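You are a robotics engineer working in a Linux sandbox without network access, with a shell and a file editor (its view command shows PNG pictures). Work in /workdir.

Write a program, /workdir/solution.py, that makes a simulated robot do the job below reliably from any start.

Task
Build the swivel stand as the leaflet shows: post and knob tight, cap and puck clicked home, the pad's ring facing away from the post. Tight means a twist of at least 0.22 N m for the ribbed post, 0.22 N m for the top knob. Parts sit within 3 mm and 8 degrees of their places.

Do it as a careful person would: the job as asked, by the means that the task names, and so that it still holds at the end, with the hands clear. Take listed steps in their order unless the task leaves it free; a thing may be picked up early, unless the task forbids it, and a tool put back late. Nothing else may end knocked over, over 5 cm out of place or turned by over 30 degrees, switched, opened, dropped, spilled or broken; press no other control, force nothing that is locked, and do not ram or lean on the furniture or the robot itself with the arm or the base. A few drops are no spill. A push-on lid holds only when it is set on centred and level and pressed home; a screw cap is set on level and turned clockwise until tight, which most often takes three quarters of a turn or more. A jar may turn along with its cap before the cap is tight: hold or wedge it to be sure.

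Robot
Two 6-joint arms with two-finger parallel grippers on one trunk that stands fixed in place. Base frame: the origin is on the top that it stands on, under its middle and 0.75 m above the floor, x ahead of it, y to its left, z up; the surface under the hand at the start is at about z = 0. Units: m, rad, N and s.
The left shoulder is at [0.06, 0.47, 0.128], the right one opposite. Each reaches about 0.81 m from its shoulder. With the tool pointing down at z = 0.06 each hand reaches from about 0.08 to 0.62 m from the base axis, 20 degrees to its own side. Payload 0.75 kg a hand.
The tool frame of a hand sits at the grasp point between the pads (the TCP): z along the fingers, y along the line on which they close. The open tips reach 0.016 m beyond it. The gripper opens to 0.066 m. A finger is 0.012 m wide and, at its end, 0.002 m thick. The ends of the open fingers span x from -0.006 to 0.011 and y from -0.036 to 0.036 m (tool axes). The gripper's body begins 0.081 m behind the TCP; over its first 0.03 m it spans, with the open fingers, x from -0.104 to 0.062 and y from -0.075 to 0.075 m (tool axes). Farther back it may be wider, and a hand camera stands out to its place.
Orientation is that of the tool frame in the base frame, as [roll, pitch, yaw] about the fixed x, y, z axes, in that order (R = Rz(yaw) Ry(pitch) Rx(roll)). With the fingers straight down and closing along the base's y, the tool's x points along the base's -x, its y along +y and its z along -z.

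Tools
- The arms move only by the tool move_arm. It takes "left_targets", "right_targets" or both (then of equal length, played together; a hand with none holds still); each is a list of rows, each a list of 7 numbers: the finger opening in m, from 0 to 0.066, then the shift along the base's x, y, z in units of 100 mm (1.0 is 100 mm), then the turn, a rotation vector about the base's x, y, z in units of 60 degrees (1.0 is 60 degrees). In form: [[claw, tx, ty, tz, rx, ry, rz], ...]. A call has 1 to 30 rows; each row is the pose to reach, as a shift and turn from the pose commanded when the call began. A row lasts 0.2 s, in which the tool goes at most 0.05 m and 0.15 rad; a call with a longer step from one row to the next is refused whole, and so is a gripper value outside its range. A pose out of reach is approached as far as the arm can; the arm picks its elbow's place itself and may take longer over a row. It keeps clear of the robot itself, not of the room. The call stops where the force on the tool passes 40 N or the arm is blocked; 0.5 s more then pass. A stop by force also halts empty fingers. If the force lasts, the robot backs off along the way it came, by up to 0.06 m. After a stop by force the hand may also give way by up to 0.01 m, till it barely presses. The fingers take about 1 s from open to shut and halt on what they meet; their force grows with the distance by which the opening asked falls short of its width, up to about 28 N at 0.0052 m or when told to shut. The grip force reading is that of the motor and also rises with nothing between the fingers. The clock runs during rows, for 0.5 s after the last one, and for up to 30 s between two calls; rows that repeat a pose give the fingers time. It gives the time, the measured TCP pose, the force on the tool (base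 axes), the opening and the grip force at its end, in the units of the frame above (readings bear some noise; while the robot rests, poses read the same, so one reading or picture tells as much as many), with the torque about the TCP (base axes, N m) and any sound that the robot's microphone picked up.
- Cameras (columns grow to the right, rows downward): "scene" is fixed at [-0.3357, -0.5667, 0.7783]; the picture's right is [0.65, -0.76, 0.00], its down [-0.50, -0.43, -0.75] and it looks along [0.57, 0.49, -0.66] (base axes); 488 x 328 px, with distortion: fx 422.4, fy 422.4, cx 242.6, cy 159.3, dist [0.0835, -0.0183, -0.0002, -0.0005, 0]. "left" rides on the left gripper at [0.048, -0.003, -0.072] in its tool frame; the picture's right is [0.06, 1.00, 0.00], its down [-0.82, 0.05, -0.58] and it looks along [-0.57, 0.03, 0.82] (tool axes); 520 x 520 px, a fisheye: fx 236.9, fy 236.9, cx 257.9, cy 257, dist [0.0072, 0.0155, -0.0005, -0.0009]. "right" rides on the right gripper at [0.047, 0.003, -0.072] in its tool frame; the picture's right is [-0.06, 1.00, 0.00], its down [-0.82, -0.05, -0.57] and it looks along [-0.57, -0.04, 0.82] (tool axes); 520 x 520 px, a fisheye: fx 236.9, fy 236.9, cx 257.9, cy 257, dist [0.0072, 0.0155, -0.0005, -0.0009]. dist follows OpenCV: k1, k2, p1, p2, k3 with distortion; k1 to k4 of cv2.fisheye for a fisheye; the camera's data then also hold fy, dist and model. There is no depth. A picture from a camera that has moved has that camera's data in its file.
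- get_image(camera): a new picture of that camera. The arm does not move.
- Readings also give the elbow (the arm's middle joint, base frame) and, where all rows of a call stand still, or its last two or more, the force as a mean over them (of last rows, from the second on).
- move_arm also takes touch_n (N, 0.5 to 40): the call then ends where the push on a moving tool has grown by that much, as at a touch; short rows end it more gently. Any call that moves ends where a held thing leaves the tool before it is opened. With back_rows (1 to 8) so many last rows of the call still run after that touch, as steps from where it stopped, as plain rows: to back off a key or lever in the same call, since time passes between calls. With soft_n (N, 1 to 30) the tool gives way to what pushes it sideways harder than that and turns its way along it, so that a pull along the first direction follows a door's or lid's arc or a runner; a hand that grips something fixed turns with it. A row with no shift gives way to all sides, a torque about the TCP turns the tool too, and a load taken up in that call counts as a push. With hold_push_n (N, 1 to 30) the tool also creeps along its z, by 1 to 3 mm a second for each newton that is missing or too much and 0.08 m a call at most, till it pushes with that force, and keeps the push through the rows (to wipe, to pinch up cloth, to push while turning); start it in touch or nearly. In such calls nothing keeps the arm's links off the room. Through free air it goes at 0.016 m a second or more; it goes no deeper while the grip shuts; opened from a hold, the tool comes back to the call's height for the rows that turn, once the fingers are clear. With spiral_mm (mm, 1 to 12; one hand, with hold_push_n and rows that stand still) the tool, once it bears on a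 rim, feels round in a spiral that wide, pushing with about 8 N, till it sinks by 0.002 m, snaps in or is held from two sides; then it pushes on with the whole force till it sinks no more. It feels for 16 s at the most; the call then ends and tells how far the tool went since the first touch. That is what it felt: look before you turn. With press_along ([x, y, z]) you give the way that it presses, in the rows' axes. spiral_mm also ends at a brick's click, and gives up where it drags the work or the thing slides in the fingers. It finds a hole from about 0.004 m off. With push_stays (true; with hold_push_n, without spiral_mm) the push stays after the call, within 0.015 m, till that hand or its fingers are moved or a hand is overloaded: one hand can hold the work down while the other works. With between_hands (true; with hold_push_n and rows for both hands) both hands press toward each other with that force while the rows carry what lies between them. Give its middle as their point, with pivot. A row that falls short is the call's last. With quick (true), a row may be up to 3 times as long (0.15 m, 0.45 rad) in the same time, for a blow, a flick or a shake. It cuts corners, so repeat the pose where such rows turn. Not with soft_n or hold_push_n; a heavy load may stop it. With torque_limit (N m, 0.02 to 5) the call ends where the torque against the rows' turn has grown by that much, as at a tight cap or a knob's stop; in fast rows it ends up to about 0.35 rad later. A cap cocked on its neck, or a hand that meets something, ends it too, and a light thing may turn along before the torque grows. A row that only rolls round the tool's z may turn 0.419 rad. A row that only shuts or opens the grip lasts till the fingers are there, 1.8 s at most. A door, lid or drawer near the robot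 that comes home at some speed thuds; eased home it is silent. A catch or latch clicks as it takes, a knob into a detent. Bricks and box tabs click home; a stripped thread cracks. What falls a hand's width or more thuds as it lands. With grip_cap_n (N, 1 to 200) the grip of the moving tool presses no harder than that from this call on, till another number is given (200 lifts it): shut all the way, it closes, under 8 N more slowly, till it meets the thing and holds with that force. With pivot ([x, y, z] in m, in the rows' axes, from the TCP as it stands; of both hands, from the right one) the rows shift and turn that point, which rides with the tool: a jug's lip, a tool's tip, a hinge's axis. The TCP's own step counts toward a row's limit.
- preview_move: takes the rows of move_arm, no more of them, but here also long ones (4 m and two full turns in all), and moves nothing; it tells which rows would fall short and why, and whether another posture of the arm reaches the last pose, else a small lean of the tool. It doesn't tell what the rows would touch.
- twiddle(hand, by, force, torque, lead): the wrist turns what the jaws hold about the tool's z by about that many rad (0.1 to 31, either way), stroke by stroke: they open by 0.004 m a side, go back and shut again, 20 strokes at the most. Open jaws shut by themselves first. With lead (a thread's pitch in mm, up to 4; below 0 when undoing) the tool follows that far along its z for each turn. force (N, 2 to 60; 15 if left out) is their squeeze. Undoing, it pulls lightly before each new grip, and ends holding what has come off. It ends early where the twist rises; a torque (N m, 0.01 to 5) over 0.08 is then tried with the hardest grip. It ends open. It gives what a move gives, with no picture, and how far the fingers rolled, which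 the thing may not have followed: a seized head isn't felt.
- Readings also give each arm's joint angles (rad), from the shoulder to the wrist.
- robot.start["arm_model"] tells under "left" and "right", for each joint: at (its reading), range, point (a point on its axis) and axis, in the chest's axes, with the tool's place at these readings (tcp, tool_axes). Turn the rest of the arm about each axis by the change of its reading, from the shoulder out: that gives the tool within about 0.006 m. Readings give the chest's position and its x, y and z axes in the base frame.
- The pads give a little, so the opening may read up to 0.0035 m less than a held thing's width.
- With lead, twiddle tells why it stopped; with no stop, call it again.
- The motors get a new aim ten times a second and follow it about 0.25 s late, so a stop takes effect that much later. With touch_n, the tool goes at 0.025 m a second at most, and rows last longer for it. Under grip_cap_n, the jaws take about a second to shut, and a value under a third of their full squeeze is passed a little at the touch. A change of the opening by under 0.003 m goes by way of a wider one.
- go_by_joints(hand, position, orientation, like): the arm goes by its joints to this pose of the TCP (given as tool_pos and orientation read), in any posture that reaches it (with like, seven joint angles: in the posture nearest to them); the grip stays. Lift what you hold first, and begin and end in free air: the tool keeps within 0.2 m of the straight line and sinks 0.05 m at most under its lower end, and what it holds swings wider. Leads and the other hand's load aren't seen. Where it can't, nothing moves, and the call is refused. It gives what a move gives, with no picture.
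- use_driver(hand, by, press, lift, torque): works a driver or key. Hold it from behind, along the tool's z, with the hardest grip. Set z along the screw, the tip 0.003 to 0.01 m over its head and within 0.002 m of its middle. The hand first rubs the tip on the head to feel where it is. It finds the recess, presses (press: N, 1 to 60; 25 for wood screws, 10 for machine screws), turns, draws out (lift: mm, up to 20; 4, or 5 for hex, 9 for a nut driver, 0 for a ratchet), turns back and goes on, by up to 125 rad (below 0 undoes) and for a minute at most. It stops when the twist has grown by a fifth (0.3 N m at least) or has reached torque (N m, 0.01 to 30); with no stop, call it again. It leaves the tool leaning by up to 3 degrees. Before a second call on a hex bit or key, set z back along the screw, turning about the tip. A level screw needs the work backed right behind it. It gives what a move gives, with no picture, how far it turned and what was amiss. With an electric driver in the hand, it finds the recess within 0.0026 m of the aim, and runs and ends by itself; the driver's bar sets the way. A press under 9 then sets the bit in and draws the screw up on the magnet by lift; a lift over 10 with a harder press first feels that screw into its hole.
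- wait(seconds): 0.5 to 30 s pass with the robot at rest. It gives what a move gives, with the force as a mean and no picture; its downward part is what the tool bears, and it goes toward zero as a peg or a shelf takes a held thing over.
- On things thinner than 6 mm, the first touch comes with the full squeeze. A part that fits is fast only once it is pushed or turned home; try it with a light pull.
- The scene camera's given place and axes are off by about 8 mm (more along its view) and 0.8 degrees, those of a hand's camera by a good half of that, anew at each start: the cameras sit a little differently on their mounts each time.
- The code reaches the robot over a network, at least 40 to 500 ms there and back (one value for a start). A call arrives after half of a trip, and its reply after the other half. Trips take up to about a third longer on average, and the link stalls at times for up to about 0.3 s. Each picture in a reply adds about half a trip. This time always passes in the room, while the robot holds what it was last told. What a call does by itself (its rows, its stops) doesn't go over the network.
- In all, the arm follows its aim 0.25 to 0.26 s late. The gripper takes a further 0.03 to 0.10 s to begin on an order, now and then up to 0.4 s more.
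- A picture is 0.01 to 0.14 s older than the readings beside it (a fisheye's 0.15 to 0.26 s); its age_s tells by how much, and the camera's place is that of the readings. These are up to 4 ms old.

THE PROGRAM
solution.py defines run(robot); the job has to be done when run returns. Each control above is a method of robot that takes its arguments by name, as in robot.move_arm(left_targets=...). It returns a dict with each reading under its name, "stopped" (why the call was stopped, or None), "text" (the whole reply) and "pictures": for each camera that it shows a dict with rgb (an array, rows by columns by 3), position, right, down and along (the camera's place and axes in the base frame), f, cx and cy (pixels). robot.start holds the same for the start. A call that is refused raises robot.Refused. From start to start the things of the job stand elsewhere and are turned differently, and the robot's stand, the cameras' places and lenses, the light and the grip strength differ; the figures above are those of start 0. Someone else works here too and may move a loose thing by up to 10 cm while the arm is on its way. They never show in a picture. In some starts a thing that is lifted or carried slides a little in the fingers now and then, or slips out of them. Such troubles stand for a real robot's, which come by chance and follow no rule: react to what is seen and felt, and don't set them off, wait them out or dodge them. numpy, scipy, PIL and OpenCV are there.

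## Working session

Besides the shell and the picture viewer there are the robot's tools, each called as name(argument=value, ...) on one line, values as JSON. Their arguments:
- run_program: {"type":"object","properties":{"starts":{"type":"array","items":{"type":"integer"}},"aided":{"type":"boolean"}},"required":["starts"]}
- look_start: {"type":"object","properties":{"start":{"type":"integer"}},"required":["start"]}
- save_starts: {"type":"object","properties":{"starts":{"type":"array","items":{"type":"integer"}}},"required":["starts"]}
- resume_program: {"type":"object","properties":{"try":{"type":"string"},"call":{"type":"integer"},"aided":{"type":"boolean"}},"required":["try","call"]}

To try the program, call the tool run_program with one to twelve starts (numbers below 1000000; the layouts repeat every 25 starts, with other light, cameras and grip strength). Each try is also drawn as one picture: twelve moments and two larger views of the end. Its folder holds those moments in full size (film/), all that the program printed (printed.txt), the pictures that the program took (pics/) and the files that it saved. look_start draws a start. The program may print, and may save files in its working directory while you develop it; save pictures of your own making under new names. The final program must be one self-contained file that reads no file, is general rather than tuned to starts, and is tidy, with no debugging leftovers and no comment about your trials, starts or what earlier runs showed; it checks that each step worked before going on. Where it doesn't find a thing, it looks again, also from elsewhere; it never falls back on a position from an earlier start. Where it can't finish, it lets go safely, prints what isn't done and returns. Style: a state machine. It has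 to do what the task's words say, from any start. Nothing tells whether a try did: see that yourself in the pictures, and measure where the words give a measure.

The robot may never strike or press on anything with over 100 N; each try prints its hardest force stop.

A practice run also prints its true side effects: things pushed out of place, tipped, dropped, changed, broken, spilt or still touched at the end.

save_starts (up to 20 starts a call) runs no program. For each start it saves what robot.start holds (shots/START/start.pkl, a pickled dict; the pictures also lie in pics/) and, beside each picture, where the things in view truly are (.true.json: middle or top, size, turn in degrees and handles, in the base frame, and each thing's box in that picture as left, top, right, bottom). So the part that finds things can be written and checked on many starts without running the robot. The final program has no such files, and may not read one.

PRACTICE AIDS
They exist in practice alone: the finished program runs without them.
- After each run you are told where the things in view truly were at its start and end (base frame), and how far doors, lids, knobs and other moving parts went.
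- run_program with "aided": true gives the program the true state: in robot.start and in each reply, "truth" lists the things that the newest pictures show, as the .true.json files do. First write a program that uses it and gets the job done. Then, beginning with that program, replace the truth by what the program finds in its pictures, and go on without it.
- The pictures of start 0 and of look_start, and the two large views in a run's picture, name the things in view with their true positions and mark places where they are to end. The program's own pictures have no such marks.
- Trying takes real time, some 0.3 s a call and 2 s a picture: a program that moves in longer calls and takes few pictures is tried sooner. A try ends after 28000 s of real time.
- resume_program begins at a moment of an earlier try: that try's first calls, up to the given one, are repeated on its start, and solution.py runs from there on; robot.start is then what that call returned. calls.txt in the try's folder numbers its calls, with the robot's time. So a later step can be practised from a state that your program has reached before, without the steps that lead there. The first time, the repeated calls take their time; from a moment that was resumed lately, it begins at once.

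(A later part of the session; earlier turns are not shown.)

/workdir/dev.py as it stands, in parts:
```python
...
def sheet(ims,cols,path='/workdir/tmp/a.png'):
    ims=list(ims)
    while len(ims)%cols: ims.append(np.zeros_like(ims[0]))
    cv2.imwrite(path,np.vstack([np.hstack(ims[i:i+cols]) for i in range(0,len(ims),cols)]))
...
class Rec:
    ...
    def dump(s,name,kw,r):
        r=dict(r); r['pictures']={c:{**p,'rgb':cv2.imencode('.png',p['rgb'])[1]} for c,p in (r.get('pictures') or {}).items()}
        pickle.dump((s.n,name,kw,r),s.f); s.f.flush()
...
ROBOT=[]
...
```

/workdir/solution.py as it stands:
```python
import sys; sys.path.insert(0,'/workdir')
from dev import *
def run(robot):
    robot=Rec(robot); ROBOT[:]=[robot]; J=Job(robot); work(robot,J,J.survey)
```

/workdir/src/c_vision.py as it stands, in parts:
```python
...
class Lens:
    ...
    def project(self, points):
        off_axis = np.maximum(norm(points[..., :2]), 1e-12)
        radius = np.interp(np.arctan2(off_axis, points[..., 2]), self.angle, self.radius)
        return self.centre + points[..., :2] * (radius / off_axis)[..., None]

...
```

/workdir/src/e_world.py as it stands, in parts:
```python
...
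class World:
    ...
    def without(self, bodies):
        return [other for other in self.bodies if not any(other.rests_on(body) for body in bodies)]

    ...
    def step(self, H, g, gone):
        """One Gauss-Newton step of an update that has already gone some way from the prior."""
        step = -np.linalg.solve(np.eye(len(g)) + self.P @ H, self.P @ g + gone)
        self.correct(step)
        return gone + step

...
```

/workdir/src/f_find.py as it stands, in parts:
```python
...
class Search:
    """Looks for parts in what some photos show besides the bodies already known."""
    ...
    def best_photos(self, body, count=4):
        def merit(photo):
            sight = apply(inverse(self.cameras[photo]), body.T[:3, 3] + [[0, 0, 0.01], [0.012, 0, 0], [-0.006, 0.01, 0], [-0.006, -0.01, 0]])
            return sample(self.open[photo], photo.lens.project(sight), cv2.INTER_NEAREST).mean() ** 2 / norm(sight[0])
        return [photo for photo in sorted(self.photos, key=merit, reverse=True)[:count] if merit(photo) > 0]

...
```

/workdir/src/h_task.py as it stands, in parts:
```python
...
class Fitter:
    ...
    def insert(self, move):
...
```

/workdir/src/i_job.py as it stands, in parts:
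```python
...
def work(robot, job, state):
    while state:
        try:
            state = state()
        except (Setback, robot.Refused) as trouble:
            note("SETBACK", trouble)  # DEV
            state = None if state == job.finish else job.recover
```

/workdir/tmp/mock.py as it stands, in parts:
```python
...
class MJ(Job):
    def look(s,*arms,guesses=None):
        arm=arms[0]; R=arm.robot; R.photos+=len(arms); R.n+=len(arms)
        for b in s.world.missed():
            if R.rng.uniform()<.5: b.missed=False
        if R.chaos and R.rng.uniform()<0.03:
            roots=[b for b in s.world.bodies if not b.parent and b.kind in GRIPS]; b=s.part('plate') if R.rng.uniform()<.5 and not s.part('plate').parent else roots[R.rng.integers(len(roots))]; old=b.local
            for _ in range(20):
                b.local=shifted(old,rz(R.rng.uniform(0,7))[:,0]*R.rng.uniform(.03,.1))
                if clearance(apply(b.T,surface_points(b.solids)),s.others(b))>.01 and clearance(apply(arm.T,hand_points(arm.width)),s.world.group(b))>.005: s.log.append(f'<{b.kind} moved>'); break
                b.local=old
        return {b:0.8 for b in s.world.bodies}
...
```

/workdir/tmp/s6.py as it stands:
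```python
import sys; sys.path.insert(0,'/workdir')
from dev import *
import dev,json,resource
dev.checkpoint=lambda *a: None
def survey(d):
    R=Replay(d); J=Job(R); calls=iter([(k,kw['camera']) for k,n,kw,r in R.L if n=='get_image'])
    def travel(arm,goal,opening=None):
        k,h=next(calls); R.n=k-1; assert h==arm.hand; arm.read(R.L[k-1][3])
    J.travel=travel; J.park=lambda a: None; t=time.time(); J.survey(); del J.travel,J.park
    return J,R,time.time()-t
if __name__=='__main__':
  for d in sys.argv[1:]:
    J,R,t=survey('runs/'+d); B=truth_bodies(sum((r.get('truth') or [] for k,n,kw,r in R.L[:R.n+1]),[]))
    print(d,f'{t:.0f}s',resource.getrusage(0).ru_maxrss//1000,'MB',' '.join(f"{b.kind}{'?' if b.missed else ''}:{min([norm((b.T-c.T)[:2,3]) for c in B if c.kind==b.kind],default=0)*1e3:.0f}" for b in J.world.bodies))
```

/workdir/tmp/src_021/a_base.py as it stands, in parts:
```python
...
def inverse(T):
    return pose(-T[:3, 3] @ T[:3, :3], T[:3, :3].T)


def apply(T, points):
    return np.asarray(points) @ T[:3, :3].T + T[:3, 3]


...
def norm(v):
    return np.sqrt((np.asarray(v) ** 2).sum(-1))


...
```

```bash
cd /workdir; export OPENBLAS_NUM_THREADS=1; sed -i "s/for b in J.world.bodies))$/for b in J.world.bodies),'holder',round(yaw_of(J.part('holder').T)\/DEG),'pad',round(yaw_of(J.part('pad').T)\/DEG),[round(yaw_of(c.T)\/DEG) for c in B if c.kind=='pad'][:1])/" tmp/s6.py; (python3 tmp/s6.py 021_start0 021_start1 021_start2 021_start3 2>&1 | grep -v search > tmp/m1.txt & python3 tmp/s6.py 021_start4 021_start6 021_start7 021_start13 2>&1 | grep -v search > tmp/m2.txt; wait); cat tmp/m1.txt tmp/m2.txt | cut -c1-400;  (CHAOS=1 python3 tmp/mock2.py runs/021_start3 runs/021_start4 runs/021_start0 runs/021_start1 > tmp/m1.txt 2>&1 &  CHAOS=1 python3 tmp/mock2.py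 runs/021_start6 runs/021_start13 runs/021_start2 runs/021_start7 >tmp/m2.txt 2>&1; wait); cat tmp/m1.txt tmp/m2.txt | sed 's/the left arm stopped by chaos/S/g; s/the right arm stopped by chaos/S/g' | cut -c1-1500
```

```text
021_start0 27s 370 MB leaflet:0 holder:0 plate:5 cover:8 collar:6 link:5 slug:6 slug:6 slug:5 slug:7 trim:4 glide:4 glide:5 puck:0 cap:0 knob:4 post:5 cradle:2 socket:4 pad:3 holder -89 pad -90 [-90]
021_start1 27s 507 MB leaflet:0 holder:0 plate:8 cover:8 collar:8 link:6 slug:8 slug:7 slug:8 slug:7 trim:8 glide:7 glide:6 puck:0 cap:0 knob:7 post:7 cradle:7 socket:7 pad:7 holder -90 pad -90 [-90]
[]       refit link 0.378 0.885 [  0.05   0.46   0.     0.     0.   -20.18]
[]       refit pad 0.544 0.902 [ -0.57   0.11   0.09 -50.84 -36.11   8.77]
[]       refit pad 0.301 0.944 [ 0.39 -0.08 -0.39 44.57 38.88 -3.95]
021_start2 28s 507 MB leaflet:0 holder:0 plate:5 cover:9 collar:4 link:4 slug:8 slug:6 slug:9 slug:5 trim:5 glide:3 glide:4 puck:0 cap:3 knob:3 post:7 cradle:2 socket:5 pad:3 holder -89 pad -89 [-90]
021_start3 27s 530 MB leaflet:0 holder:0 plate:3 cover:3 collar:3 link:3 slug:3 slug:4 slug:3 slug:4 trim:3 glide:3 glide:3 puck:0 cap:0 knob:3 post:3 cradle:2 socket:3 pad:3 holder -90 pad -90 [-90]
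021_start4 27s 401 MB leaflet:0 holder:0 plate:4 cover:4 collar:1 link:5 slug:3 slug:3 slug:4 slug:4 trim:3 glide:5 glide:4 puck:0 cap:0 knob:4 post:3 cradle:5 socket:4 pad:5 holder -90 pad -90 [-90]
021_start6 27s 554 MB leaflet:0 holder:0 plate:5 cover:6 collar:5 link:3 slug:5 slug:4 slug:5 slug:5 trim:6 glide:3 glide:4 puck:0 cap:0 knob:4 post:5 cradle:4 socket:3 pad:3 holder -90 pad -90 [-90]
[]       refit link 0.167 0.842 [  1.22   9.54   0.     0.     0.   -81.64]
[]       refit link 0.408 0.902 [-1.06 -9.28 -0.    0.   -0.   81.49]
021_start7 27s 554 MB leaflet:0 holder:0 plate:5 cover:8 collar:6 link:4 slug:6 slug:7 slug:6 slug:6 trim:6 glide:5 glide:6 puck:0 cap:0 knob:5 post:6 cradle:5 socket:4 pad:5 holder -90 pad -90 [-90]
021_start13 27s 589 MB leaflet:0 holder:0 plate:2 cover:2 collar:4 link:3 slug:2 slug:1 slug:1 slug:2 trim:1 glide:2 glide:2 puck:0 cap:0 knob:3 post:1 cradle:3 socket:3 pad:3 holder -90 pad -90 [-90]
Traceback (most recent call last):
  File "/workdir/tmp/mock2.py", line 17, in <module>
    for p in sys.argv[1:]: from_ck(p if p.endswith('.pkl') else first_ck(p),int(os.environ.get('CHAOS',0)))
                           ~~~~~~~^^^^^^^^^^^^^^^^^^^^^^^^^^^^^^^^^^^^^^^^^^^^^^^^^^^^^^^^^^^^^^^^^^^^^^^^^
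  File "/workdir/tmp/mock2.py", line 13, in from_ck
    t=time.time(); work(R,J,getattr(J,state))
                   ~~~~^^^^^^^^^^^^^^^^^^^^^^
  File "/workdir/src/i_job.py", line 219, in work
    state = state()
  File "/workdir/tmp/mock.py", line 57, in take
    m=s.move; s.log.append(f"{m.body.kind}{'' if m.step else '>'}:{m.arm.hand[0]}{round(tilt_of(m.tool)/DEG) or ''}"); return super().take()
                                                                                                                              ~~~~~~~~~~~~^^
  File "/workdir/src/i_job.py", line 130, in take
    self.lift(move)
    ~~~~~~~~~^^^^^^
  File "/workdir/src/h_task.py", line 216, in lift
    seen = self.look(arm)
  File "/workdir/tmp/mock.py", line 46, in look
    roots=[b for b in s.world.bodies if not b.parent and b.kind in GRIPS]; b=s.part('plate') if R.rng.uniform()<.5 and not s.part('plate').parent else roots[R.rng.integers(len(roots))]; old=b.local
                                                                                                                                                             ~~~~~~~~~~~~~~^^^^^^^^^^^^
  File "numpy/random/_generator.pyx", line 677, in numpy.random._generator.Generator.integers
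  File "numpy/random/_bounded_integers.pyx", line 1334, in numpy.random._bounded_integers._rand_int64
ValueError: high <= 0
6 cpu 36 sim 1179 [ 0.22 -0.02] slug>:l cap>:r plate>:l slug:r !S <plate moved> !the plate is not where it was !the slug can't be brought to its place as it  plate>:l slug:r slug:l !S slug:l !S slug:r !S slug:l10 cover:l !S cover:l trim:l post:l glide:r collar:r !S glide:r knob:r <link moved> cradle:r10 link:r !S link:r !S puck:l10 (blind) <plate moved> !the cradle is not where it was plate>:l cap:r socket:r10 cap:r <plate moved> !the cap is not where it was plate>:r !S plate>:r cap:r pad:r cap:r30 Not done: []
13 cpu 29 sim 1050 [0.18 0.01] plate>:l !S slug:r !S slug:r slug:r slug:l slug:l cover:l trim:l20 post>:l10 post:l !S post:l !S glide:r <plate moved> !the post is not where it was plate>:l collar:r glide:r knob:r <plate moved> !the post is not where it was plate>:l cradle:r10 link>:r10 link:r puck:r10 cap:r30 socket:r cap:r pad:r cap:r30 Not done: []
2 cpu 31 sim 1143 [ 0.24 -0.01] glide>:r plate>:r slug:l slug:l slug:l slug:l cover:l20 trim:r <plate moved> <link moved> plate>:l post:l <plate moved> !the plate is not where it was !S plate>:r post:l !S post:l !S post:l !S post:l glide:r !S collar:r10 glide:r !S glide:l knob:r cradle:r20 link:r puck:r10 <socket moved> !S cap:r !S socket:r20 cap:r pad:r cap:r30 Not done: []
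7 cpu 41 sim 1324 [ 0.21 -0.01] socket>:r plate>:l !S plate>:l slug:l slug:r slug:l slug:l10 cover:l trim:l post:l !S post:l glide:r20 !S <collar moved> collar:r glide:l <plate moved> !the post is not where it was (blind) !the glide can't be brought to its place as it (blind) !the glide can't be brought to its place as it !S plate>:r glide:l !S <socket moved> knob:r <plate moved> plate>:l cradle:r10 !S link>:r20 !S <plate moved> plate>:l link>:r20 !S link>:r20 link:r !S link:r !S link:r !S link:r puck:r10 !S <plate moved> plate>:l puck:r10 cap:r10 socket:r cap:r pad:r cap:r30 Not done: []
```

```bash
cd /workdir; sed -i 's/if R.chaos and R.rng.uniform()<0.03:/if R.chaos and R.rng.uniform()<0.03 and not s.part("plate").parent:/' tmp/mock.py; cat > tmp/sol_dev.py <<'E'
import sys; sys.path.insert(0,'/workdir')
import dev
from dev import *
T0=time.time(); COUNT=[0]; plain=dev.note
class Enough(Exception): pass
def counted(*a):
    plain(*a); COUNT[0]+=a[0]=='SETBACK'
    if COUNT[0]>9 or time.time()-T0>100*60: raise Enough
dev.note=counted
def run(robot):
    robot=Rec(robot); ROBOT[:]=[robot]; J=Job(robot)
    try: work(robot,J,J.survey)
    except Enough: print('enough',J.step and J.step.name)
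    print('setbacks',COUNT[0],'min',round((time.time()-T0)/60))
E
cp tmp/sol_dev.py solution.py; df -h /workdir | tail -1; du -sh runs
```

```text
/dev/vda        252G  4.2G   78G   6% /
2.6G	runs
```

run_program(starts=[105,108,109,110,111,112,114,115,116,117], aided=true)

```text
start 105: the program ran to its end; ended at 1755 s after 1140 calls; force stops 0; side effects: none; picture: runs/022_start105/film.png
truly, at the start (base frame, m): round base plate middle [0.202, 0.157, 0.03], turned -74.0 degrees; steel slug middle [0.447, 0.263, 0.007], turned -30.0 degrees; steel slug middle [0.433, 0.162, 0.007], turned 156.0 degrees; steel slug middle [0.35, -0.136, 0.007], turned -99.0 degrees; steel slug middle [0.394, 0.298, 0.007], turned 3.0 degrees; base cover middle [0.242, 0.46, 0.017], turned -144.0 degrees; silver trim ring middle [0.296, -0.02, 0.004], turned -103.0 degrees; white glide ring middle [0.224, -0.097, 0.004], turned -125.0 degrees; white glide ring middle [0.423, 0.029, 0.004], turned 107.0 degrees; two armed collar middle [0.148, -0.261, 0.017], turned -80.0 degrees; pinned link middle [0.504, -0.349, 0.014], turned 113.0 degrees; pad socket middle [0.259, -0.164, 0.018], turned -97.0 degrees; ring marked pad middle [0.405, -0.343, 0.069], turned -90.0 degrees; watch cradle middle [0.297, -0.396, 0.013], turned -110.0 degrees; ribbed post middle [0.149, 0.297, 0.043], turned 114.0 degrees; top knob middle [0.428, -0.154, 0.01], turned -133.0 degrees
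truly, at the end (base frame, m): round base plate middle [0.184, -0.015, 0.03], turned -85.0 degrees; base cover middle [0.184, -0.014, 0.022], turned 130.0 degrees; silver trim ring middle [0.184, -0.015, 0.043], turned -145.0 degrees; white glide ring middle [0.184, -0.015, 0.117], turned -127.0 degrees; white glide ring middle [0.184, -0.014, 0.091], turned 71.0 degrees; two armed collar middle [0.2, -0.017, 0.112], turned -20.0 degrees; pinned link middle [0.172, -0.049, 0.118], turned -19.0 degrees; pad socket middle [0.129, -0.035, 0.137], turned 161.0 degrees; ring marked pad middle [0.127, -0.035, 0.196], turned -19.0 degrees; watch cradle middle [0.232, 0.013, 0.118], turned -8.0 degrees; ribbed post middle [0.184, -0.015, 0.09], turned 84.0 degrees; top knob middle [0.184, -0.015, 0.131], turned -140.0 degrees; red pin cap middle [0.214, -0.064, 0.127], turned 39.0 degrees; white watch puck middle [0.232, 0.013, 0.132], turned -22.0 degrees; spare link middle [0.32, -0.785, 0.008], turned 4.0 degrees; lead hank middle [0.461, -0.78, 0.011], turned -5.0 degrees
Not done: []
setbacks 1 min 49

start 108: the program ran to its end; ended at 2300 s after 1245 calls; force stops 0; side effects: none; picture: runs/022_start108/film.png
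truly, at the start (base frame, m): round base plate middle [0.35, 0.058, 0.03], turned 113.0 degrees; steel slug middle [0.072, 0.246, 0.007], turned -16.0 degrees; steel slug middle [0.56, 0.247, 0.007], turned 147.0 degrees; steel slug middle [0.283, 0.185, 0.007], turned 175.0 degrees; steel slug middle [0.228, 0.231, 0.007], turned -142.0 degrees; base cover middle [0.331, 0.353, 0.017], turned -94.0 degrees; silver trim ring middle [0.506, 0.365, 0.004], turned 18.0 degrees; white glide ring middle [0.146, -0.325, 0.004], turned 42.0 degrees; white glide ring middle [0.222, -0.059, 0.004], turned -67.0 degrees; two armed collar middle [0.171, 0.134, 0.017], turned 176.0 degrees; pinned link middle [0.208, -0.195, 0.014], turned -121.0 degrees; pad socket middle [0.399, -0.229, 0.018], turned 179.0 degrees; ring marked pad middle [0.405, -0.343, 0.069], turned -90.0 degrees; watch cradle middle [0.326, -0.254, 0.013], turned -99.0 degrees; ribbed post middle [0.341, 0.22, 0.043], turned -110.0 degrees; top knob middle [0.164, 0.035, 0.01], turned 110.0 degrees
truly, at the end (base frame, m): round base plate middle [0.209, -0.011, 0.03], turned 86.0 degrees; base cover middle [0.209, -0.012, 0.022], turned -153.0 degrees; silver trim ring middle [0.209, -0.011, 0.043], turned -41.0 degrees; white glide ring middle [0.209, -0.011, 0.117], turned 58.0 degrees; white glide ring middle [0.209, -0.011, 0.091], turned -53.0 degrees; two armed collar middle [0.225, -0.013, 0.112], turned -18.0 degrees; pinned link middle [0.199, -0.045, 0.118], turned -19.0 degrees; pad socket middle [0.156, -0.03, 0.137], turned 161.0 degrees; ring marked pad middle [0.155, -0.029, 0.196], turned -19.0 degrees; watch cradle middle [0.257, 0.018, 0.118], turned -64.0 degrees; ribbed post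 middle [0.209, -0.011, 0.09], turned -162.0 degrees; top knob middle [0.209, -0.011, 0.131], turned 82.0 degrees; red pin cap middle [0.24, -0.059, 0.127], turned -37.0 degrees; white watch puck middle [0.257, 0.018, 0.132], turned 153.0 degrees; spare link middle [0.32, -0.785, 0.008], turned 4.0 degrees; lead hank middle [0.461, -0.78, 0.011], turned -5.0 degrees
Not done: []
setbacks 4 min 62

start 109: the program ran to its end; ended at 2250 s after 1290 calls; force stops 0; side effects: sw slug1 is still touched; sw cradle is still touched; picture: runs/022_start109/film.png
truly, at the start (base frame, m): round base plate middle [0.299, 0.051, 0.03], turned -96.0 degrees; steel slug middle [0.057, 0.088, 0.007], turned 131.0 degrees; steel slug middle [0.171, 0.026, 0.007], turned -15.0 degrees; steel slug middle [0.123, 0.12, 0.007], turned -2.0 degrees; steel slug middle [0.447, 0.11, 0.007], turned -143.0 degrees; base cover middle [0.175, 0.309, 0.017], turned -18.0 degrees; silver trim ring middle [0.353, 0.193, 0.004], turned 37.0 degrees; white glide ring middle [0.196, -0.083, 0.004], turned 118.0 degrees; white glide ring middle [0.226, -0.178, 0.004], turned -16.0 degrees; two armed collar middle [0.543, -0.257, 0.017], turned 19.0 degrees; pinned link middle [0.365, -0.477, 0.014], turned 75.0 degrees; pad socket middle [0.399, -0.225, 0.018], turned 179.0 degrees; ring marked pad middle [0.405, -0.343, 0.069], turned -90.0 degrees; watch cradle middle [0.388, -0.105, 0.013], turned 142.0 degrees; ribbed post middle [0.34, 0.406, 0.043], turned 175.0 degrees; top knob middle [0.078, -0.14, 0.01], turned 165.0 degrees
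truly, at the end (base frame, m): round base plate middle [0.205, -0.009, 0.03], turned -99.0 degrees; steel slug middle [0.233, 0.039, 0.133], turned -8.0 degrees; base cover middle [0.205, -0.009, 0.022], turned -78.0 degrees; silver trim ring middle [0.205, -0.009, 0.043], turned 10.0 degrees; white glide ring middle [0.205, -0.009, 0.117], turned 129.0 degrees; two armed collar middle [0.22, -0.003, 0.112], turned 10.0 degrees; pinned link middle [0.212, -0.044, 0.118], turned 10.0 degrees; pad socket middle [0.399, -0.225, 0.018], turned 179.0 degrees; ring marked pad middle [0.405, -0.343, 0.069], turned -90.0 degrees; watch cradle middle [0.233, 0.039, 0.117], turned 166.0 degrees; ribbed post middle [0.205, -0.009, 0.09], turned 105.0 degrees; top knob middle [0.205, -0.009, 0.131], turned 164.0 degrees; red pin cap middle [0.312, -0.064, 0.006], turned 29.0 degrees; swivel stand leaflet middle [0.604, 0.116, 0.133], turned -92.0 degrees
enough puck
setbacks 10 min 65

start 110: the program ran to its end; ended at 1675 s after 1176 calls; force stops 0; side effects: none; picture: runs/022_start110/film.png
truly, at the start (base frame, m): round base plate middle [0.303, 0.052, 0.03], turned -91.0 degrees; steel slug middle [0.122, 0.08, 0.007], turned -12.0 degrees; steel slug middle [0.378, 0.201, 0.007], turned 10.0 degrees; steel slug middle [0.263, -0.098, 0.007], turned 64.0 degrees; steel slug middle [0.419, 0.001, 0.007], turned 24.0 degrees; base cover middle [0.133, 0.266, 0.017], turned 175.0 degrees; silver trim ring middle [0.288, 0.204, 0.004], turned -109.0 degrees; white glide ring middle [0.185, 0.044, 0.004], turned 0.0 degrees; white glide ring middle [0.127, -0.3, 0.004], turned 6.0 degrees; two armed collar middle [0.133, -0.111, 0.017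], turned -21.0 degrees; pinned link middle [0.224, -0.449, 0.014], turned 36.0 degrees; pad socket middle [0.458, -0.235, 0.018], turned -42.0 degrees; ring marked pad middle [0.405, -0.343, 0.069], turned -90.0 degrees; watch cradle middle [0.331, -0.497, 0.013], turned -100.0 degrees; ribbed post middle [0.393, 0.381, 0.043], turned -72.0 degrees; top knob middle [0.261, -0.286, 0.01], turned 29.0 degrees
truly, at the end (base frame, m): round base plate middle [0.206, -0.008, 0.03], turned -108.0 degrees; base cover middle [0.207, -0.008, 0.022], turned 168.0 degrees; silver trim ring middle [0.207, -0.008, 0.043], turned -144.0 degrees; white glide ring middle [0.206, -0.008, 0.091], turned 2.0 degrees; white glide ring middle [0.207, -0.008, 0.117], turned 7.0 degrees; two armed collar middle [0.223, -0.009, 0.112], turned -18.0 degrees; pinned link middle [0.196, -0.042, 0.117], turned -17.0 degrees; pad socket middle [0.152, -0.029, 0.135], turned -17.0 degrees; ring marked pad middle [0.149, -0.03, 0.194], turned -17.0 degrees; watch cradle middle [0.254, 0.022, 0.118], turned 1.0 degrees; ribbed post middle [0.206, -0.008, 0.09], turned -156.0 degrees; top knob middle [0.206, -0.008, 0.131], turned 42.0 degrees; red pin cap middle [0.238, -0.055, 0.127], turned 109.0 degrees; white watch puck middle [0.254, 0.022, 0.132], turned 3.0 degrees; spare link middle [0.32, -0.785, 0.008], turned 4.0 degrees; lead hank middle [0.461, -0.78, 0.011], turned -5.0 degrees
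Not done: []
setbacks 4 min 52

start 111: the program ran to its end; ended at 1975 s after 1251 calls; force stops 0; side effects: none; picture: runs/022_start111/film.png
truly, at the start (base frame, m): round base plate middle [0.162, 0.007, 0.03], turned -172.0 degrees; steel slug middle [0.457, 0.139, 0.007], turned -125.0 degrees; steel slug middle [0.251, 0.137, 0.007], turned -76.0 degrees; steel slug middle [0.186, 0.224, 0.007], turned -69.0 degrees; steel slug middle [0.28, -0.056, 0.007], turned -45.0 degrees; base cover middle [0.347, 0.371, 0.017], turned 22.0 degrees; silver trim ring middle [0.314, 0.229, 0.004], turned 136.0 degrees; white glide ring middle [0.511, -0.246, 0.004], turned -10.0 degrees; white glide ring middle [0.457, -0.021, 0.004], turned 146.0 degrees; two armed collar middle [0.334, -0.162, 0.017], turned -19.0 degrees; pinned link middle [0.253, -0.293, 0.014], turned -51.0 degrees; pad socket middle [0.345, -0.382, 0.018], turned 77.0 degrees; ring marked pad middle [0.405, -0.343, 0.069], turned -90.0 degrees; watch cradle middle [0.072, -0.287, 0.013], turned 91.0 degrees; ribbed post middle [0.383, 0.072, 0.043], turned -167.0 degrees; top knob middle [0.202, -0.13, 0.01], turned 80.0 degrees
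truly, at the end (base frame, m): round base plate middle [0.194, -0.011, 0.03], turned -169.0 degrees; base cover middle [0.193, -0.011, 0.022], turned -33.0 degrees; silver trim ring middle [0.194, -0.01, 0.043], turned 101.0 degrees; white glide ring middle [0.194, -0.01, 0.117], turned 34.0 degrees; white glide ring middle [0.194, -0.01, 0.091], turned 157.0 degrees; two armed collar middle [0.21, -0.013, 0.112], turned -19.0 degrees; pinned link middle [0.182, -0.044, 0.118], turned -19.0 degrees; pad socket middle [0.139, -0.03, 0.137], turned 162.0 degrees; ring marked pad middle [0.138, -0.03, 0.196], turned -18.0 degrees; watch cradle middle [0.241, 0.017, 0.118], turned 172.0 degrees; ribbed post middle [0.194, -0.011, 0.09], turned 150.0 degrees; top knob middle [0.194, -0.011, 0.131], turned -156.0 degrees; red pin cap middle [0.224, -0.059, 0.127], turned -2.0 degrees; white watch puck middle [0.241, 0.017, 0.132], turned -27.0 degrees; spare link middle [0.32, -0.785, 0.008], turned 4.0 degrees; lead hank middle [0.461, -0.78, 0.011], turned -5.0 degrees
Not done: []
setbacks 5 min 62

start 112: the program ran to its end; ended at 1364 s after 970 calls; force stops 0; side effects: none; picture: runs/022_start112/film.png
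truly, at the start (base frame, m): round base plate middle [0.363, -0.003, 0.03], turned 52.0 degrees; steel slug middle [0.318, 0.142, 0.007], turned -76.0 degrees; steel slug middle [0.158, 0.169, 0.007], turned 20.0 degrees; steel slug middle [0.118, 0.055, 0.007], turned 166.0 degrees; steel slug middle [0.438, 0.442, 0.007], turned 66.0 degrees; base cover middle [0.231, 0.386, 0.017], turned 161.0 degrees; silver trim ring middle [0.284, 0.254, 0.004], turned -49.0 degrees; white glide ring middle [0.197, 0.104, 0.004], turned -8.0 degrees; white glide ring middle [0.369, -0.147, 0.004], turned -57.0 degrees; two armed collar middle [0.164, -0.063, 0.017], turned 169.0 degrees; pinned link middle [0.165, -0.246, 0.014], turned 60.0 degrees; pad socket middle [0.32, -0.247, 0.018], turned 130.0 degrees; ring marked pad middle [0.405, -0.343, 0.069], turned -90.0 degrees; watch cradle middle [0.281, -0.353, 0.013], turned -119.0 degrees; ribbed post middle [0.384, 0.229, 0.043], turned 111.0 degrees; top knob middle [0.453, -0.136, 0.01], turned -172.0 degrees
truly, at the end (base frame, m): round base plate middle [0.211, -0.023, 0.03], turned 28.0 degrees; base cover middle [0.211, -0.022, 0.022], turned 102.0 degrees; silver trim ring middle [0.211, -0.023, 0.043], turned -53.0 degrees; white glide ring middle [0.211, -0.023, 0.091], turned -32.0 degrees; white glide ring middle [0.212, -0.023, 0.117], turned -31.0 degrees; two armed collar middle [0.227, -0.021, 0.112], turned -6.0 degrees; pinned link middle [0.208, -0.058, 0.118], turned -7.0 degrees; pad socket middle [0.164, -0.052, 0.137], turned 173.0 degrees; ring marked pad middle [0.163, -0.052, 0.196], turned -7.0 degrees; watch cradle middle [0.251, 0.015, 0.118], turned -169.0 degrees; ribbed post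 middle [0.211, -0.023, 0.09], turned 47.0 degrees; top knob middle [0.211, -0.023, 0.131], turned 169.0 degrees; red pin cap middle [0.252, -0.063, 0.127], turned 27.0 degrees; white watch puck middle [0.251, 0.015, 0.132], turned 155.0 degrees; spare link middle [0.32, -0.785, 0.008], turned 4.0 degrees; lead hank middle [0.461, -0.78, 0.011], turned -5.0 degrees
Not done: []
setbacks 0 min 41

start 114: the program ran to its end; ended at 1438 s after 1041 calls; force stops 0; side effects: none; picture: runs/022_start114/film.png
truly, at the start (base frame, m): round base plate middle [0.305, 0.037, 0.03], turned -90.0 degrees; steel slug middle [0.389, 0.172, 0.007], turned 34.0 degrees; steel slug middle [0.315, 0.218, 0.007], turned 129.0 degrees; steel slug middle [0.221, 0.171, 0.007], turned -101.0 degrees; steel slug middle [0.358, 0.297, 0.007], turned -167.0 degrees; base cover middle [0.253, 0.358, 0.017], turned -1.0 degrees; silver trim ring middle [0.427, 0.248, 0.004], turned -101.0 degrees; white glide ring middle [0.45, 0.066, 0.004], turned -18.0 degrees; white glide ring middle [0.193, 0.077, 0.004], turned 12.0 degrees; two armed collar middle [0.397, -0.133, 0.017], turned 41.0 degrees; pinned link middle [0.28, -0.24, 0.014], turned 111.0 degrees; pad socket middle [0.241, -0.112, 0.018], turned -154.0 degrees; ring marked pad middle [0.405, -0.343, 0.069], turned -90.0 degrees; watch cradle middle [0.453, -0.237, 0.013], turned 59.0 degrees; ribbed post middle [0.42, -0.001, 0.043], turned 50.0 degrees; top knob middle [0.507, -0.172, 0.01], turned 157.0 degrees
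truly, at the end (base frame, m): round base plate middle [0.163, 0.017, 0.03], turned -113.0 degrees; base cover middle [0.163, 0.016, 0.022], turned -48.0 degrees; silver trim ring middle [0.163, 0.016, 0.043], turned -121.0 degrees; white glide ring middle [0.163, 0.017, 0.117], turned -30.0 degrees; white glide ring middle [0.163, 0.017, 0.091], turned -12.0 degrees; two armed collar middle [0.179, 0.02, 0.112], turned 0.0 degrees; pinned link middle [0.163, -0.019, 0.118], turned 0.0 degrees; pad socket middle [0.118, -0.019, 0.137], turned 0.0 degrees; ring marked pad middle [0.117, -0.019, 0.196], turned 0.0 degrees; watch cradle middle [0.199, 0.059, 0.118], turned -151.0 degrees; ribbed post middle [0.163, 0.017, 0.09], turned 1.0 degrees; top knob middle [0.163, 0.017, 0.131], turned -42.0 degrees; red pin cap middle [0.208, -0.019, 0.127], turned 81.0 degrees; white watch puck middle [0.199, 0.059, 0.132], turned 15.0 degrees; spare link middle [0.32, -0.785, 0.008], turned 4.0 degrees; lead hank middle [0.461, -0.78, 0.011], turned -5.0 degrees
Not done: []
setbacks 2 min 45

start 115: the program ran to its end; ended at 1497 s after 1105 calls; force stops 0; side effects: sw slug2 is still touched; sw cradle is still touched; picture: runs/022_start115/film.png
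truly, at the start (base frame, m): round base plate middle [0.322, -0.082, 0.03], turned 12.0 degrees; steel slug middle [0.415, 0.26, 0.007], turned 107.0 degrees; steel slug middle [0.389, 0.314, 0.007], turned 56.0 degrees; steel slug middle [0.248, 0.163, 0.007], turned 0.0 degrees; steel slug middle [0.283, 0.069, 0.007], turned -108.0 degrees; base cover middle [0.175, 0.329, 0.017], turned 110.0 degrees; silver trim ring middle [0.434, 0.102, 0.004], turned -6.0 degrees; white glide ring middle [0.177, 0.139, 0.004], turned -177.0 degrees; white glide ring middle [0.107, -0.101, 0.004], turned 69.0 degrees; two armed collar middle [0.113, -0.322, 0.017], turned 143.0 degrees; pinned link middle [0.376, -0.457, 0.014], turned 161.0 degrees; pad socket middle [0.114, -0.212, 0.018], turned 137.0 degrees; ring marked pad middle [0.405, -0.343, 0.069], turned -90.0 degrees; watch cradle middle [0.286, -0.371, 0.013], turned 144.0 degrees; ribbed post middle [0.339, 0.426, 0.043], turned 46.0 degrees; top knob middle [0.482, -0.235, 0.01], turned 97.0 degrees
truly, at the end (base frame, m): round base plate middle [0.207, -0.013, 0.03], turned 25.0 degrees; steel slug middle [0.248, 0.024, 0.132], turned -20.0 degrees; base cover middle [0.207, -0.013, 0.022], turned 141.0 degrees; silver trim ring middle [0.207, -0.012, 0.043], turned -27.0 degrees; white glide ring middle [0.207, -0.013, 0.117], turned -136.0 degrees; two armed collar middle [0.223, -0.012, 0.112], turned -8.0 degrees; pinned link middle [0.202, -0.048, 0.118], turned -8.0 degrees; pad socket middle [0.114, -0.212, 0.018], turned 137.0 degrees; ring marked pad middle [0.405, -0.343, 0.069], turned -90.0 degrees; watch cradle middle [0.248, 0.024, 0.117], turned 143.0 degrees; ribbed post middle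 [0.207, -0.013, 0.09], turned -34.0 degrees; top knob middle [0.207, -0.013, 0.131], turned -170.0 degrees; red pin cap middle [0.366, -0.186, 0.006], turned -174.0 degrees; swivel stand leaflet middle [0.6, 0.032, 0.133], turned -94.0 degrees
enough puck
setbacks 10 min 47

start 116: the program ran to its end; ended at 1423 s after 950 calls; force stops 0; side effects: none; picture: runs/022_start116/film.png
truly, at the start (base frame, m): round base plate middle [0.3, 0.029, 0.03], turned -84.0 degrees; steel slug middle [0.528, 0.293, 0.007], turned 140.0 degrees; steel slug middle [0.059, 0.278, 0.007], turned -169.0 degrees; steel slug middle [0.353, 0.182, 0.007], turned 167.0 degrees; steel slug middle [0.201, 0.144, 0.007], turned 74.0 degrees; base cover middle [0.354, 0.35, 0.017], turned -50.0 degrees; silver trim ring middle [0.423, 0.044, 0.004], turned 154.0 degrees; white glide ring middle [0.2, -0.095, 0.004], turned -7.0 degrees; white glide ring middle [0.302, -0.295, 0.004], turned 42.0 degrees; two armed collar middle [0.304, -0.175, 0.017], turned -86.0 degrees; pinned link middle [0.163, -0.186, 0.014], turned -2.0 degrees; pad socket middle [0.086, -0.232, 0.018], turned 78.0 degrees; ring marked pad middle [0.405, -0.343, 0.069], turned -90.0 degrees; watch cradle middle [0.343, -0.429, 0.013], turned 50.0 degrees; ribbed post middle [0.136, 0.12, 0.043], turned 123.0 degrees; top knob middle [0.42, -0.107, 0.01], turned 129.0 degrees
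truly, at the end (base frame, m): round base plate middle [0.208, -0.008, 0.03], turned -108.0 degrees; base cover middle [0.208, -0.008, 0.022], turned -111.0 degrees; silver trim ring middle [0.208, -0.009, 0.043], turned 142.0 degrees; white glide ring middle [0.208, -0.008, 0.091], turned -8.0 degrees; white glide ring middle [0.208, -0.008, 0.117], turned 82.0 degrees; two armed collar middle [0.224, -0.011, 0.112], turned -22.0 degrees; pinned link middle [0.195, -0.042, 0.118], turned -21.0 degrees; pad socket middle [0.152, -0.026, 0.137], turned -21.0 degrees; ring marked pad middle [0.151, -0.026, 0.196], turned -21.0 degrees; watch cradle middle [0.257, 0.018, 0.118], turned 115.0 degrees; ribbed post middle [0.208, -0.008, 0.09], turned 110.0 degrees; top knob middle [0.208, -0.008, 0.131], turned 142.0 degrees; red pin cap middle [0.236, -0.058, 0.127], turned -145.0 degrees; white watch puck middle [0.257, 0.018, 0.132], turned -178.0 degrees; spare link middle [0.32, -0.785, 0.008], turned 4.0 degrees; lead hank middle [0.461, -0.78, 0.011], turned -5.0 degrees
Not done: []
setbacks 0 min 42

start 117: the program ran to its end; ended at 1656 s after 1069 calls; force stops 0; side effects: none; picture: runs/022_start117/film.png
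truly, at the start (base frame, m): round base plate middle [0.133, 0.045, 0.03], turned 92.0 degrees; steel slug middle [0.368, 0.051, 0.007], turned 154.0 degrees; steel slug middle [0.394, 0.186, 0.007], turned -78.0 degrees; steel slug middle [0.426, 0.237, 0.007], turned 16.0 degrees; steel slug middle [0.287, 0.197, 0.007], turned -15.0 degrees; base cover middle [0.253, 0.493, 0.017], turned -45.0 degrees; silver trim ring middle [0.373, -0.026, 0.004], turned 112.0 degrees; white glide ring middle [0.374, -0.236, 0.004], turned 101.0 degrees; white glide ring middle [0.526, -0.14, 0.004], turned 112.0 degrees; two armed collar middle [0.375, -0.126, 0.017], turned 14.0 degrees; pinned link middle [0.19, -0.163, 0.014], turned -115.0 degrees; pad socket middle [0.334, -0.333, 0.018], turned -131.0 degrees; ring marked pad middle [0.405, -0.343, 0.069], turned -90.0 degrees; watch cradle middle [0.251, -0.315, 0.013], turned 43.0 degrees; ribbed post middle [0.292, 0.294, 0.043], turned -91.0 degrees; top knob middle [0.243, 0.009, 0.01], turned 89.0 degrees
truly, at the end (base frame, m): round base plate middle [0.2, -0.019, 0.03], turned 81.0 degrees; base cover middle [0.201, -0.019, 0.022], turned -139.0 degrees; silver trim ring middle [0.201, -0.019, 0.043], turned 118.0 degrees; white glide ring middle [0.2, -0.019, 0.091], turned 69.0 degrees; white glide ring middle [0.201, -0.02, 0.117], turned 77.0 degrees; two armed collar middle [0.217, -0.021, 0.112], turned -18.0 degrees; pinned link middle [0.19, -0.053, 0.118], turned -18.0 degrees; pad socket middle [0.147, -0.039, 0.137], turned -18.0 degrees; ring marked pad middle [0.145, -0.038, 0.196], turned -18.0 degrees; watch cradle middle [0.248, 0.01, 0.118], turned 69.0 degrees; ribbed post middle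 [0.2, -0.019, 0.09], turned -145.0 degrees; top knob middle [0.2, -0.019, 0.131], turned 82.0 degrees; red pin cap middle [0.232, -0.067, 0.127], turned 94.0 degrees; white watch puck middle [0.248, 0.01, 0.132], turned 156.0 degrees; spare link middle [0.32, -0.785, 0.008], turned 4.0 degrees; lead hank middle [0.461, -0.78, 0.011], turned -5.0 degrees
Not done: []
setbacks 1 min 50
```

```bash
cd /workdir; for d in runs/022_*; do echo "== $d"; grep -E "SETBACK|TEXT" $d/notes.txt | sed 's/ *TEXT//; s/SETBACK/!/' | cut -c1-110 | tr '\n' ';' | cut -c1-1300; echo; done; cat tmp/pk.py tmp/n.sh tmp/see.py
```

```text
== runs/022_start105
[288] ! the slug is not where it was;[999] heard: snap;[1069] heard: snap;

== runs/022_start108
[168] ! the slug has shifted in the fingers;[208] ! the slug has shifted in the fingers;[242] ! the slug has shifted in the fingers;[1103] heard: snap;[1147] ! the right hand rests on something;[1167] heard: snap;

== runs/022_start109
[176] ! the left hand rests on something;[265] ! the slug has shifted in the fingers;[486] ! the trim has shifted in the fingers;[1103] ! the puck does not click;[1126] ! the puck does not click;[1159] ! the puck does not click;[1198] ! the puck does not click;[1230] ! the puck does not click;[1252] ! the puck does not click;[1290] ! the puck does not click;

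== runs/022_start110
[217] stopped in row 9 (left hand): the held thing left the tool; the commanded pose is now the measured one;[217] ! the left arm stopped in row 9 (left hand): the held thing left the tool; the commanded pose is now the;[847] ! the puck has shifted in the fingers;[930] ! the puck has shifted in the fingers;[991] heard: snap;[1038] heard: snap;[1098] heard: pop;[1128] ! the socket is not where it was;[1171] heard: snap;

== runs/022_start111
[731] ! the cradle sticks on its way down;[763] ! the link is not where it was;[906] ! the puck does not go on;[997] ! the puck does not go on;[1084] ! the puck does not go on;[1126] heard: snap;[1162] heard: snap;[1230] heard: pop;[1246] heard: snap;

== runs/022_start112
[862] heard: snap;[897] heard: snap;

== runs/022_start114
[481] stopped in row 8 (right hand): the held thing left the tool; the commanded pose is now the measured one;[481] ! the right arm stopped in row 8 (right hand): the held thing left the tool; the commanded pose is now t;[489] ! the collar is not where it was;[907] heard: snap;[947] heard: snap;[1008] heard: pop;[1036] heard: snap;

== runs/022_start115
[844] ! the puck does not click;[868] ! the puck does not click;[889] ! the puck does not click;[937] ! the puck does not click;[959] ! the puck does not click;[980] ! the puck does not click;[1024] ! the puck does not click;[1047] ! the puck does not click;[1067] ! the puck does not click;[1105] ! the puck does not click;

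== runs/022_start116
[843] heard: snap;[874] heard: snap;

== runs/022_start117
[885] heard: snap;[886] heard: pop;[915] heard: snap;[951] heard: pop;[968] heard: snap;[999] heard: pop;[1023] ! the socket is not where it was;[1064] heard: snap;

import sys,re,glob
for d in sorted(sum((glob.glob(f'/workdir/runs/{p}*') for p in sys.argv[1:]),[]),key=lambda d:(d.split('_')[0],int(d.split('start')[1]))):
    out=[]; last=None
    for l in open(d+'/notes.txt',errors='ignore'):
        m=re.search(r'pick (\w+) (\w)\w+ lean (\d+)',l)
        if m: out.append(f' {m[1]}:{m[2]}{m[3] if m[3]!="0" else ""}'); last=None
        m=re.search(r'peck.*entry (\S+)',l)
        if m:
            if m[1]==last: out[-1]=f'/{int(out[-1][1:])+1}'
            else: out.append('/1'); last=m[1]
        if ' feel ' in l: out.append('~'); last=None
        if 'SETBACK' in l: out.append('!'+l[1:l.index(']')]); last=None
    print(d.split('/')[-1],''.join(out))
#!/bin/bash
# notes of a run between two calls
awk -F'[][]' -v a=$2 -v b=$3 '$2>=a && $2<=b' /workdir/runs/$1/notes.txt | grep -a -v -E "CHECKPOINT|refit (leaflet|holder)|  roll " | sed 's/  */ /g; s/\[ /[/g; s/ \]/]/g' | cut -c1-${4:-150}
import sys; sys.path.insert(0,'/workdir')
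from dev import *
def multi(spec,n=400,dots=True):
    ims=[]
    for d,k,crop in spec:
        show_looks('runs/'+d,[k],1,n,crop,dots); ims.append(cv2.imread('tmp/a.png'))
    sheet(ims,min(len(ims),1200//n))
if __name__=='__main__':
    multi([(s.split(':')[0].replace('/','_start'),int(s.split(':')[1]),(260,230,int((s+':100').split(':')[2]))) for s in sys.argv[1:] if ':' in s],300 if 'small' in sys.argv else 400,'raw' not in sys.argv)
```

```bash
cd /workdir; python3 tmp/pk.py 022; for s in 109 115 110 111 108; do grep -a search runs/022_start$s/notes.txt | sed -n '4p' | sed "s/[(),']//g"; done
```

```text
022_start105  glide:r cap:l plate:l slug:r/8 slug:l/7 slug:l/2!288 slug:l/2 cover:l/1/1 trim:l/1/1 post:l20 post:l/1 glide:l10/1/1 collar:r/1/1 glide:r/1/1 knob:r/1 cradle:r/1 link:r link:r10/1/1 puck:r puck:r/1 cap:l10/5 socket:r10/1 pad:r/1
022_start108  glide:r knob:r plate:l slug:l/1 slug:l/1 slug:l10/1!168 slug:l10/1!208 slug:l10/1!242 slug:l10/4 slug:l10/5 cover:l/1/1 trim:l/1/1 post:l/1 glide:r/1/1 collar:l/1/1 glide:r/1/1 knob:r/1 cradle:r10/1 link:r/1/1 puck:r puck:r puck:r puck:r puck:r puck:r puck:r puck:r puck:r puck:r/3 cap:r/2!1147/1 socket:r10/1 pad:r/1
022_start109  glide:r puck:l plate:l slug:l/1 slug:l10/5!176/8!265 slug:l/2 slug:l slug:l slug:l/1 slug:l/1 cover:l20/1/1 trim:l/1/1!486 trim:l/1/1 post:l/1 glide:r/1/1 collar:r/1/1 glide:r/1/1 knob:r/3 cradle:r10/1 link:r20/1/2 puck:l/1!1103/1!1126/2!1159 puck:l/1!1198/2!1230/1!1252 puck:l/1!1290
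022_start110  collar:r glide:r plate:l slug:r/1 slug:l/1 slug:r10/1 slug:l/2 cover:l10!217 cover:l/1/1 trim:l/1/1 post:l/1 glide:r/1/1 collar:r/1/3 glide:r/1/1 knob:r/1 cradle:r10/3 link:r/1/3 puck:r!847 puck:r puck:r puck:r puck:r puck:r!930 puck:r puck:r puck:r/1 cap:r/3 socket:r/1 pad:r/3!1128/1 cap:r20
022_start111  plate:l slug:r/1 slug:l/1 slug:l/1 slug:l/1 cover:l/1/1 trim:l/1/2 post:l/1 glide:r10/1/1 collar:r/1/1 glide:r/1/1 knob:r10 knob:r/1 cradle:r/1!731/1!763 link:r/1/1 puck:r/10!906/10!997/10!1084 puck:r/1 cap:r20/2 socket:r20/1 pad:r/1 cap:r30
022_start112  collar:r plate:l slug:r/1 slug:l/5 slug:l/1 slug:l/2 cover:l/1/1 trim:l/2/1 post:l/1 glide:l/1/1 collar:r/1/1 glide:r/1/1 knob:r/1 cradle:r/2 link:r/1/1 puck:r/1 cap:r20/1 socket:r/1 pad:r/1
022_start114  glide:l cap:r plate:l slug:l/1 slug:l slug:l/1 slug:l slug:l/1 slug:l/1 cover:l/1/1 trim:l/1/1 post:l10 post:l/1 glide:l/1/1 collar:r!481!489 collar:r/1/1 glide:l10/1/1 knob:r/4 cradle:r10/2 link:r/1/1 puck:r10/1 cap:r/2 socket:r/1 pad:r/2 cap:r30
022_start115  slug:r plate:r slug:l/1 slug:r/1 slug:l/2 slug:l/1 cover:l20/1/1 trim:l/1/2 post:l/1 glide:r/1/1 collar:r/1/1 glide:l/1/1 knob:r/1 cradle:r10/1 link:r10/1/1 puck:l/4!844/1!868/1!889 puck:l/2!937/1!959/1!980 puck:l/2!1024/1!1047/1!1067 puck:l/1!1105
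022_start116  glide:r plate:l slug:l/1 slug:l slug:l/4 slug:l20/1 slug:l20/1 cover:l/1/1 trim:l/1/1 post:l/1 glide:r/2/1 collar:r/2/1 glide:r/1/1 knob:r/1 cradle:r10/1 link:r/1/1 puck:r20/1 cap:r10/1 socket:r/2 pad:r/1
022_start117  link:l20 knob:l plate:l slug:l/3 slug:l/1 slug:l/1 slug:l/2 cover:l/1/1 trim:r/1/1 post:l/1 glide:r10/1/1 collar:r/1/3 glide:r10/1/2 knob:l/1 cradle:r/2 link:l10/1/2 puck:l30/1 cap:r/1 socket:r20/1 cap:r pad:r/3!1023/1 cap:r30
[37]    search [slug 0.96 slug 0.95 slug 0.93 slug 0.88 trim 0.92 glide 0.85 glide 0.87 puck 0.87 cap 0.91 knob 0.9 post 0.86 cradle 0.91 socket 0.96]
[37]    search [slug 0.94 slug 0.93 slug 0.92 slug 0.91 trim 0.92 glide 0.89 glide 0.86 puck 0.82 cap 0.92 knob 0.94 post 0.84 cradle 0.94 socket 0.88]
[37]    search [slug 0.96 slug 0.93 slug 0.92 slug 0.91 trim 0.93 glide 0.94 glide 0.93 puck 0.89 cap 0.93 knob 0.87 post 0.81 cradle 0.89 socket 0.93]
[37]    search [slug 0.96 slug 0.93 slug 0.93 slug 0.91 trim 0.93 glide 0.87 glide 0.86 puck 0.88 cap 0.79 knob 0.9 post 0.84 cradle 0.83 socket 0.92]
[37]    search [slug 0.96 slug 0.91 slug 0.97 slug 0.85 trim 0.94 glide 0.9 glide 0.88 puck 0.93 cap 0.93 knob 0.89 post 0.87 cradle 0.88 socket 0.93]
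```

```bash
cd /workdir; export OPENBLAS_NUM_THREADS=1; mkdir -p tmp/sv; cat > tmp/s7.py <<'E'
import sys; sys.path.insert(0,'/workdir/tmp')
from s6 import *
dev.note=lambda *a: None
for d in sys.argv[1:]:
    P=[]; old=Job.photograph
    def ph(s,arm): p=old(s,arm); P.append(p); return p
    Job.photograph=ph
    J,R,t=survey('runs/'+d); Job.photograph=old
    T=sum((r.get('truth') or [] for k,n,kw,r in R.L[:R.n+1]),[])
    for a in J.arms: a.robot=None; a.reply=None
    for p in P: p.__dict__.pop('clutter',None); p.colour=p.colour.astype(np.float16)
    pickle.dump((J,P,T),open(f'tmp/sv/{d}.pkl','wb'))
E
(python3 tmp/s7.py $(cd runs; ls -d 022_*| head -9) & python3 tmp/s7.py $(cd runs; ls -d 021_*) 022_start117; wait); ls tmp/sv
cat > tmp/s8.py <<'E'
import sys; sys.path.insert(0,'/workdir')
from dev import *
def load(d):
    J,P,T=pickle.load(open(f'/workdir/tmp/sv/{d}.pkl','rb'))
    for p in P: p.colour=p.colour.astype(np.float32)
    return J,P,T
def discs(J,T):
    S=[np.array(t['centre']) for t in T if t['name']=='steel slug']
    return [(b,'slug' if min(norm(c[:2]-b.T[:2,3]) for c in S)<.015 else 'puck') for b in J.world.bodies if b.kind in('slug','puck')]
if __name__=='__main__':
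  ims=[]
  for d in sys.argv[1:]:
    J,P,T=load(d); D=discs(J,T); S=Search(J.world.without([b for b,_ in D]),P)
    for b,k in sorted(D,key=lambda x:(x[1],x[0].kind))[:3]:
        ph=S.best_photos(b,8)
        for p in ph:
            u=p.lens.project(apply(inverse(p.camera),b.T[:3,3]+.006*UP)); M=np.array([[-2.5,0,60+2.5*u[0]],[0,-2.5,60+2.5*u[1]]])
            im=cv2.warpAffine(p.rgb[...,::-1].copy(),M,(120,120),flags=cv2.INTER_CUBIC); cv2.putText(im,k+p.arm.hand[0],(2,12),0,.4,(0,0,255)); ims.append(im)
        ims+=[np.zeros_like(im)]*(8-len(ph))
  sheet(ims,8)
E
python3 tmp/s8.py 022_start109 022_start115 022_start108
```

```text
021_start0.pkl
021_start1.pkl
021_start13.pkl
021_start2.pkl
021_start3.pkl
021_start4.pkl
021_start6.pkl
021_start7.pkl
022_start105.pkl
022_start108.pkl
022_start109.pkl
022_start110.pkl
022_start111.pkl
022_start112.pkl
022_start114.pkl
022_start115.pkl
022_start116.pkl
022_start117.pkl
```

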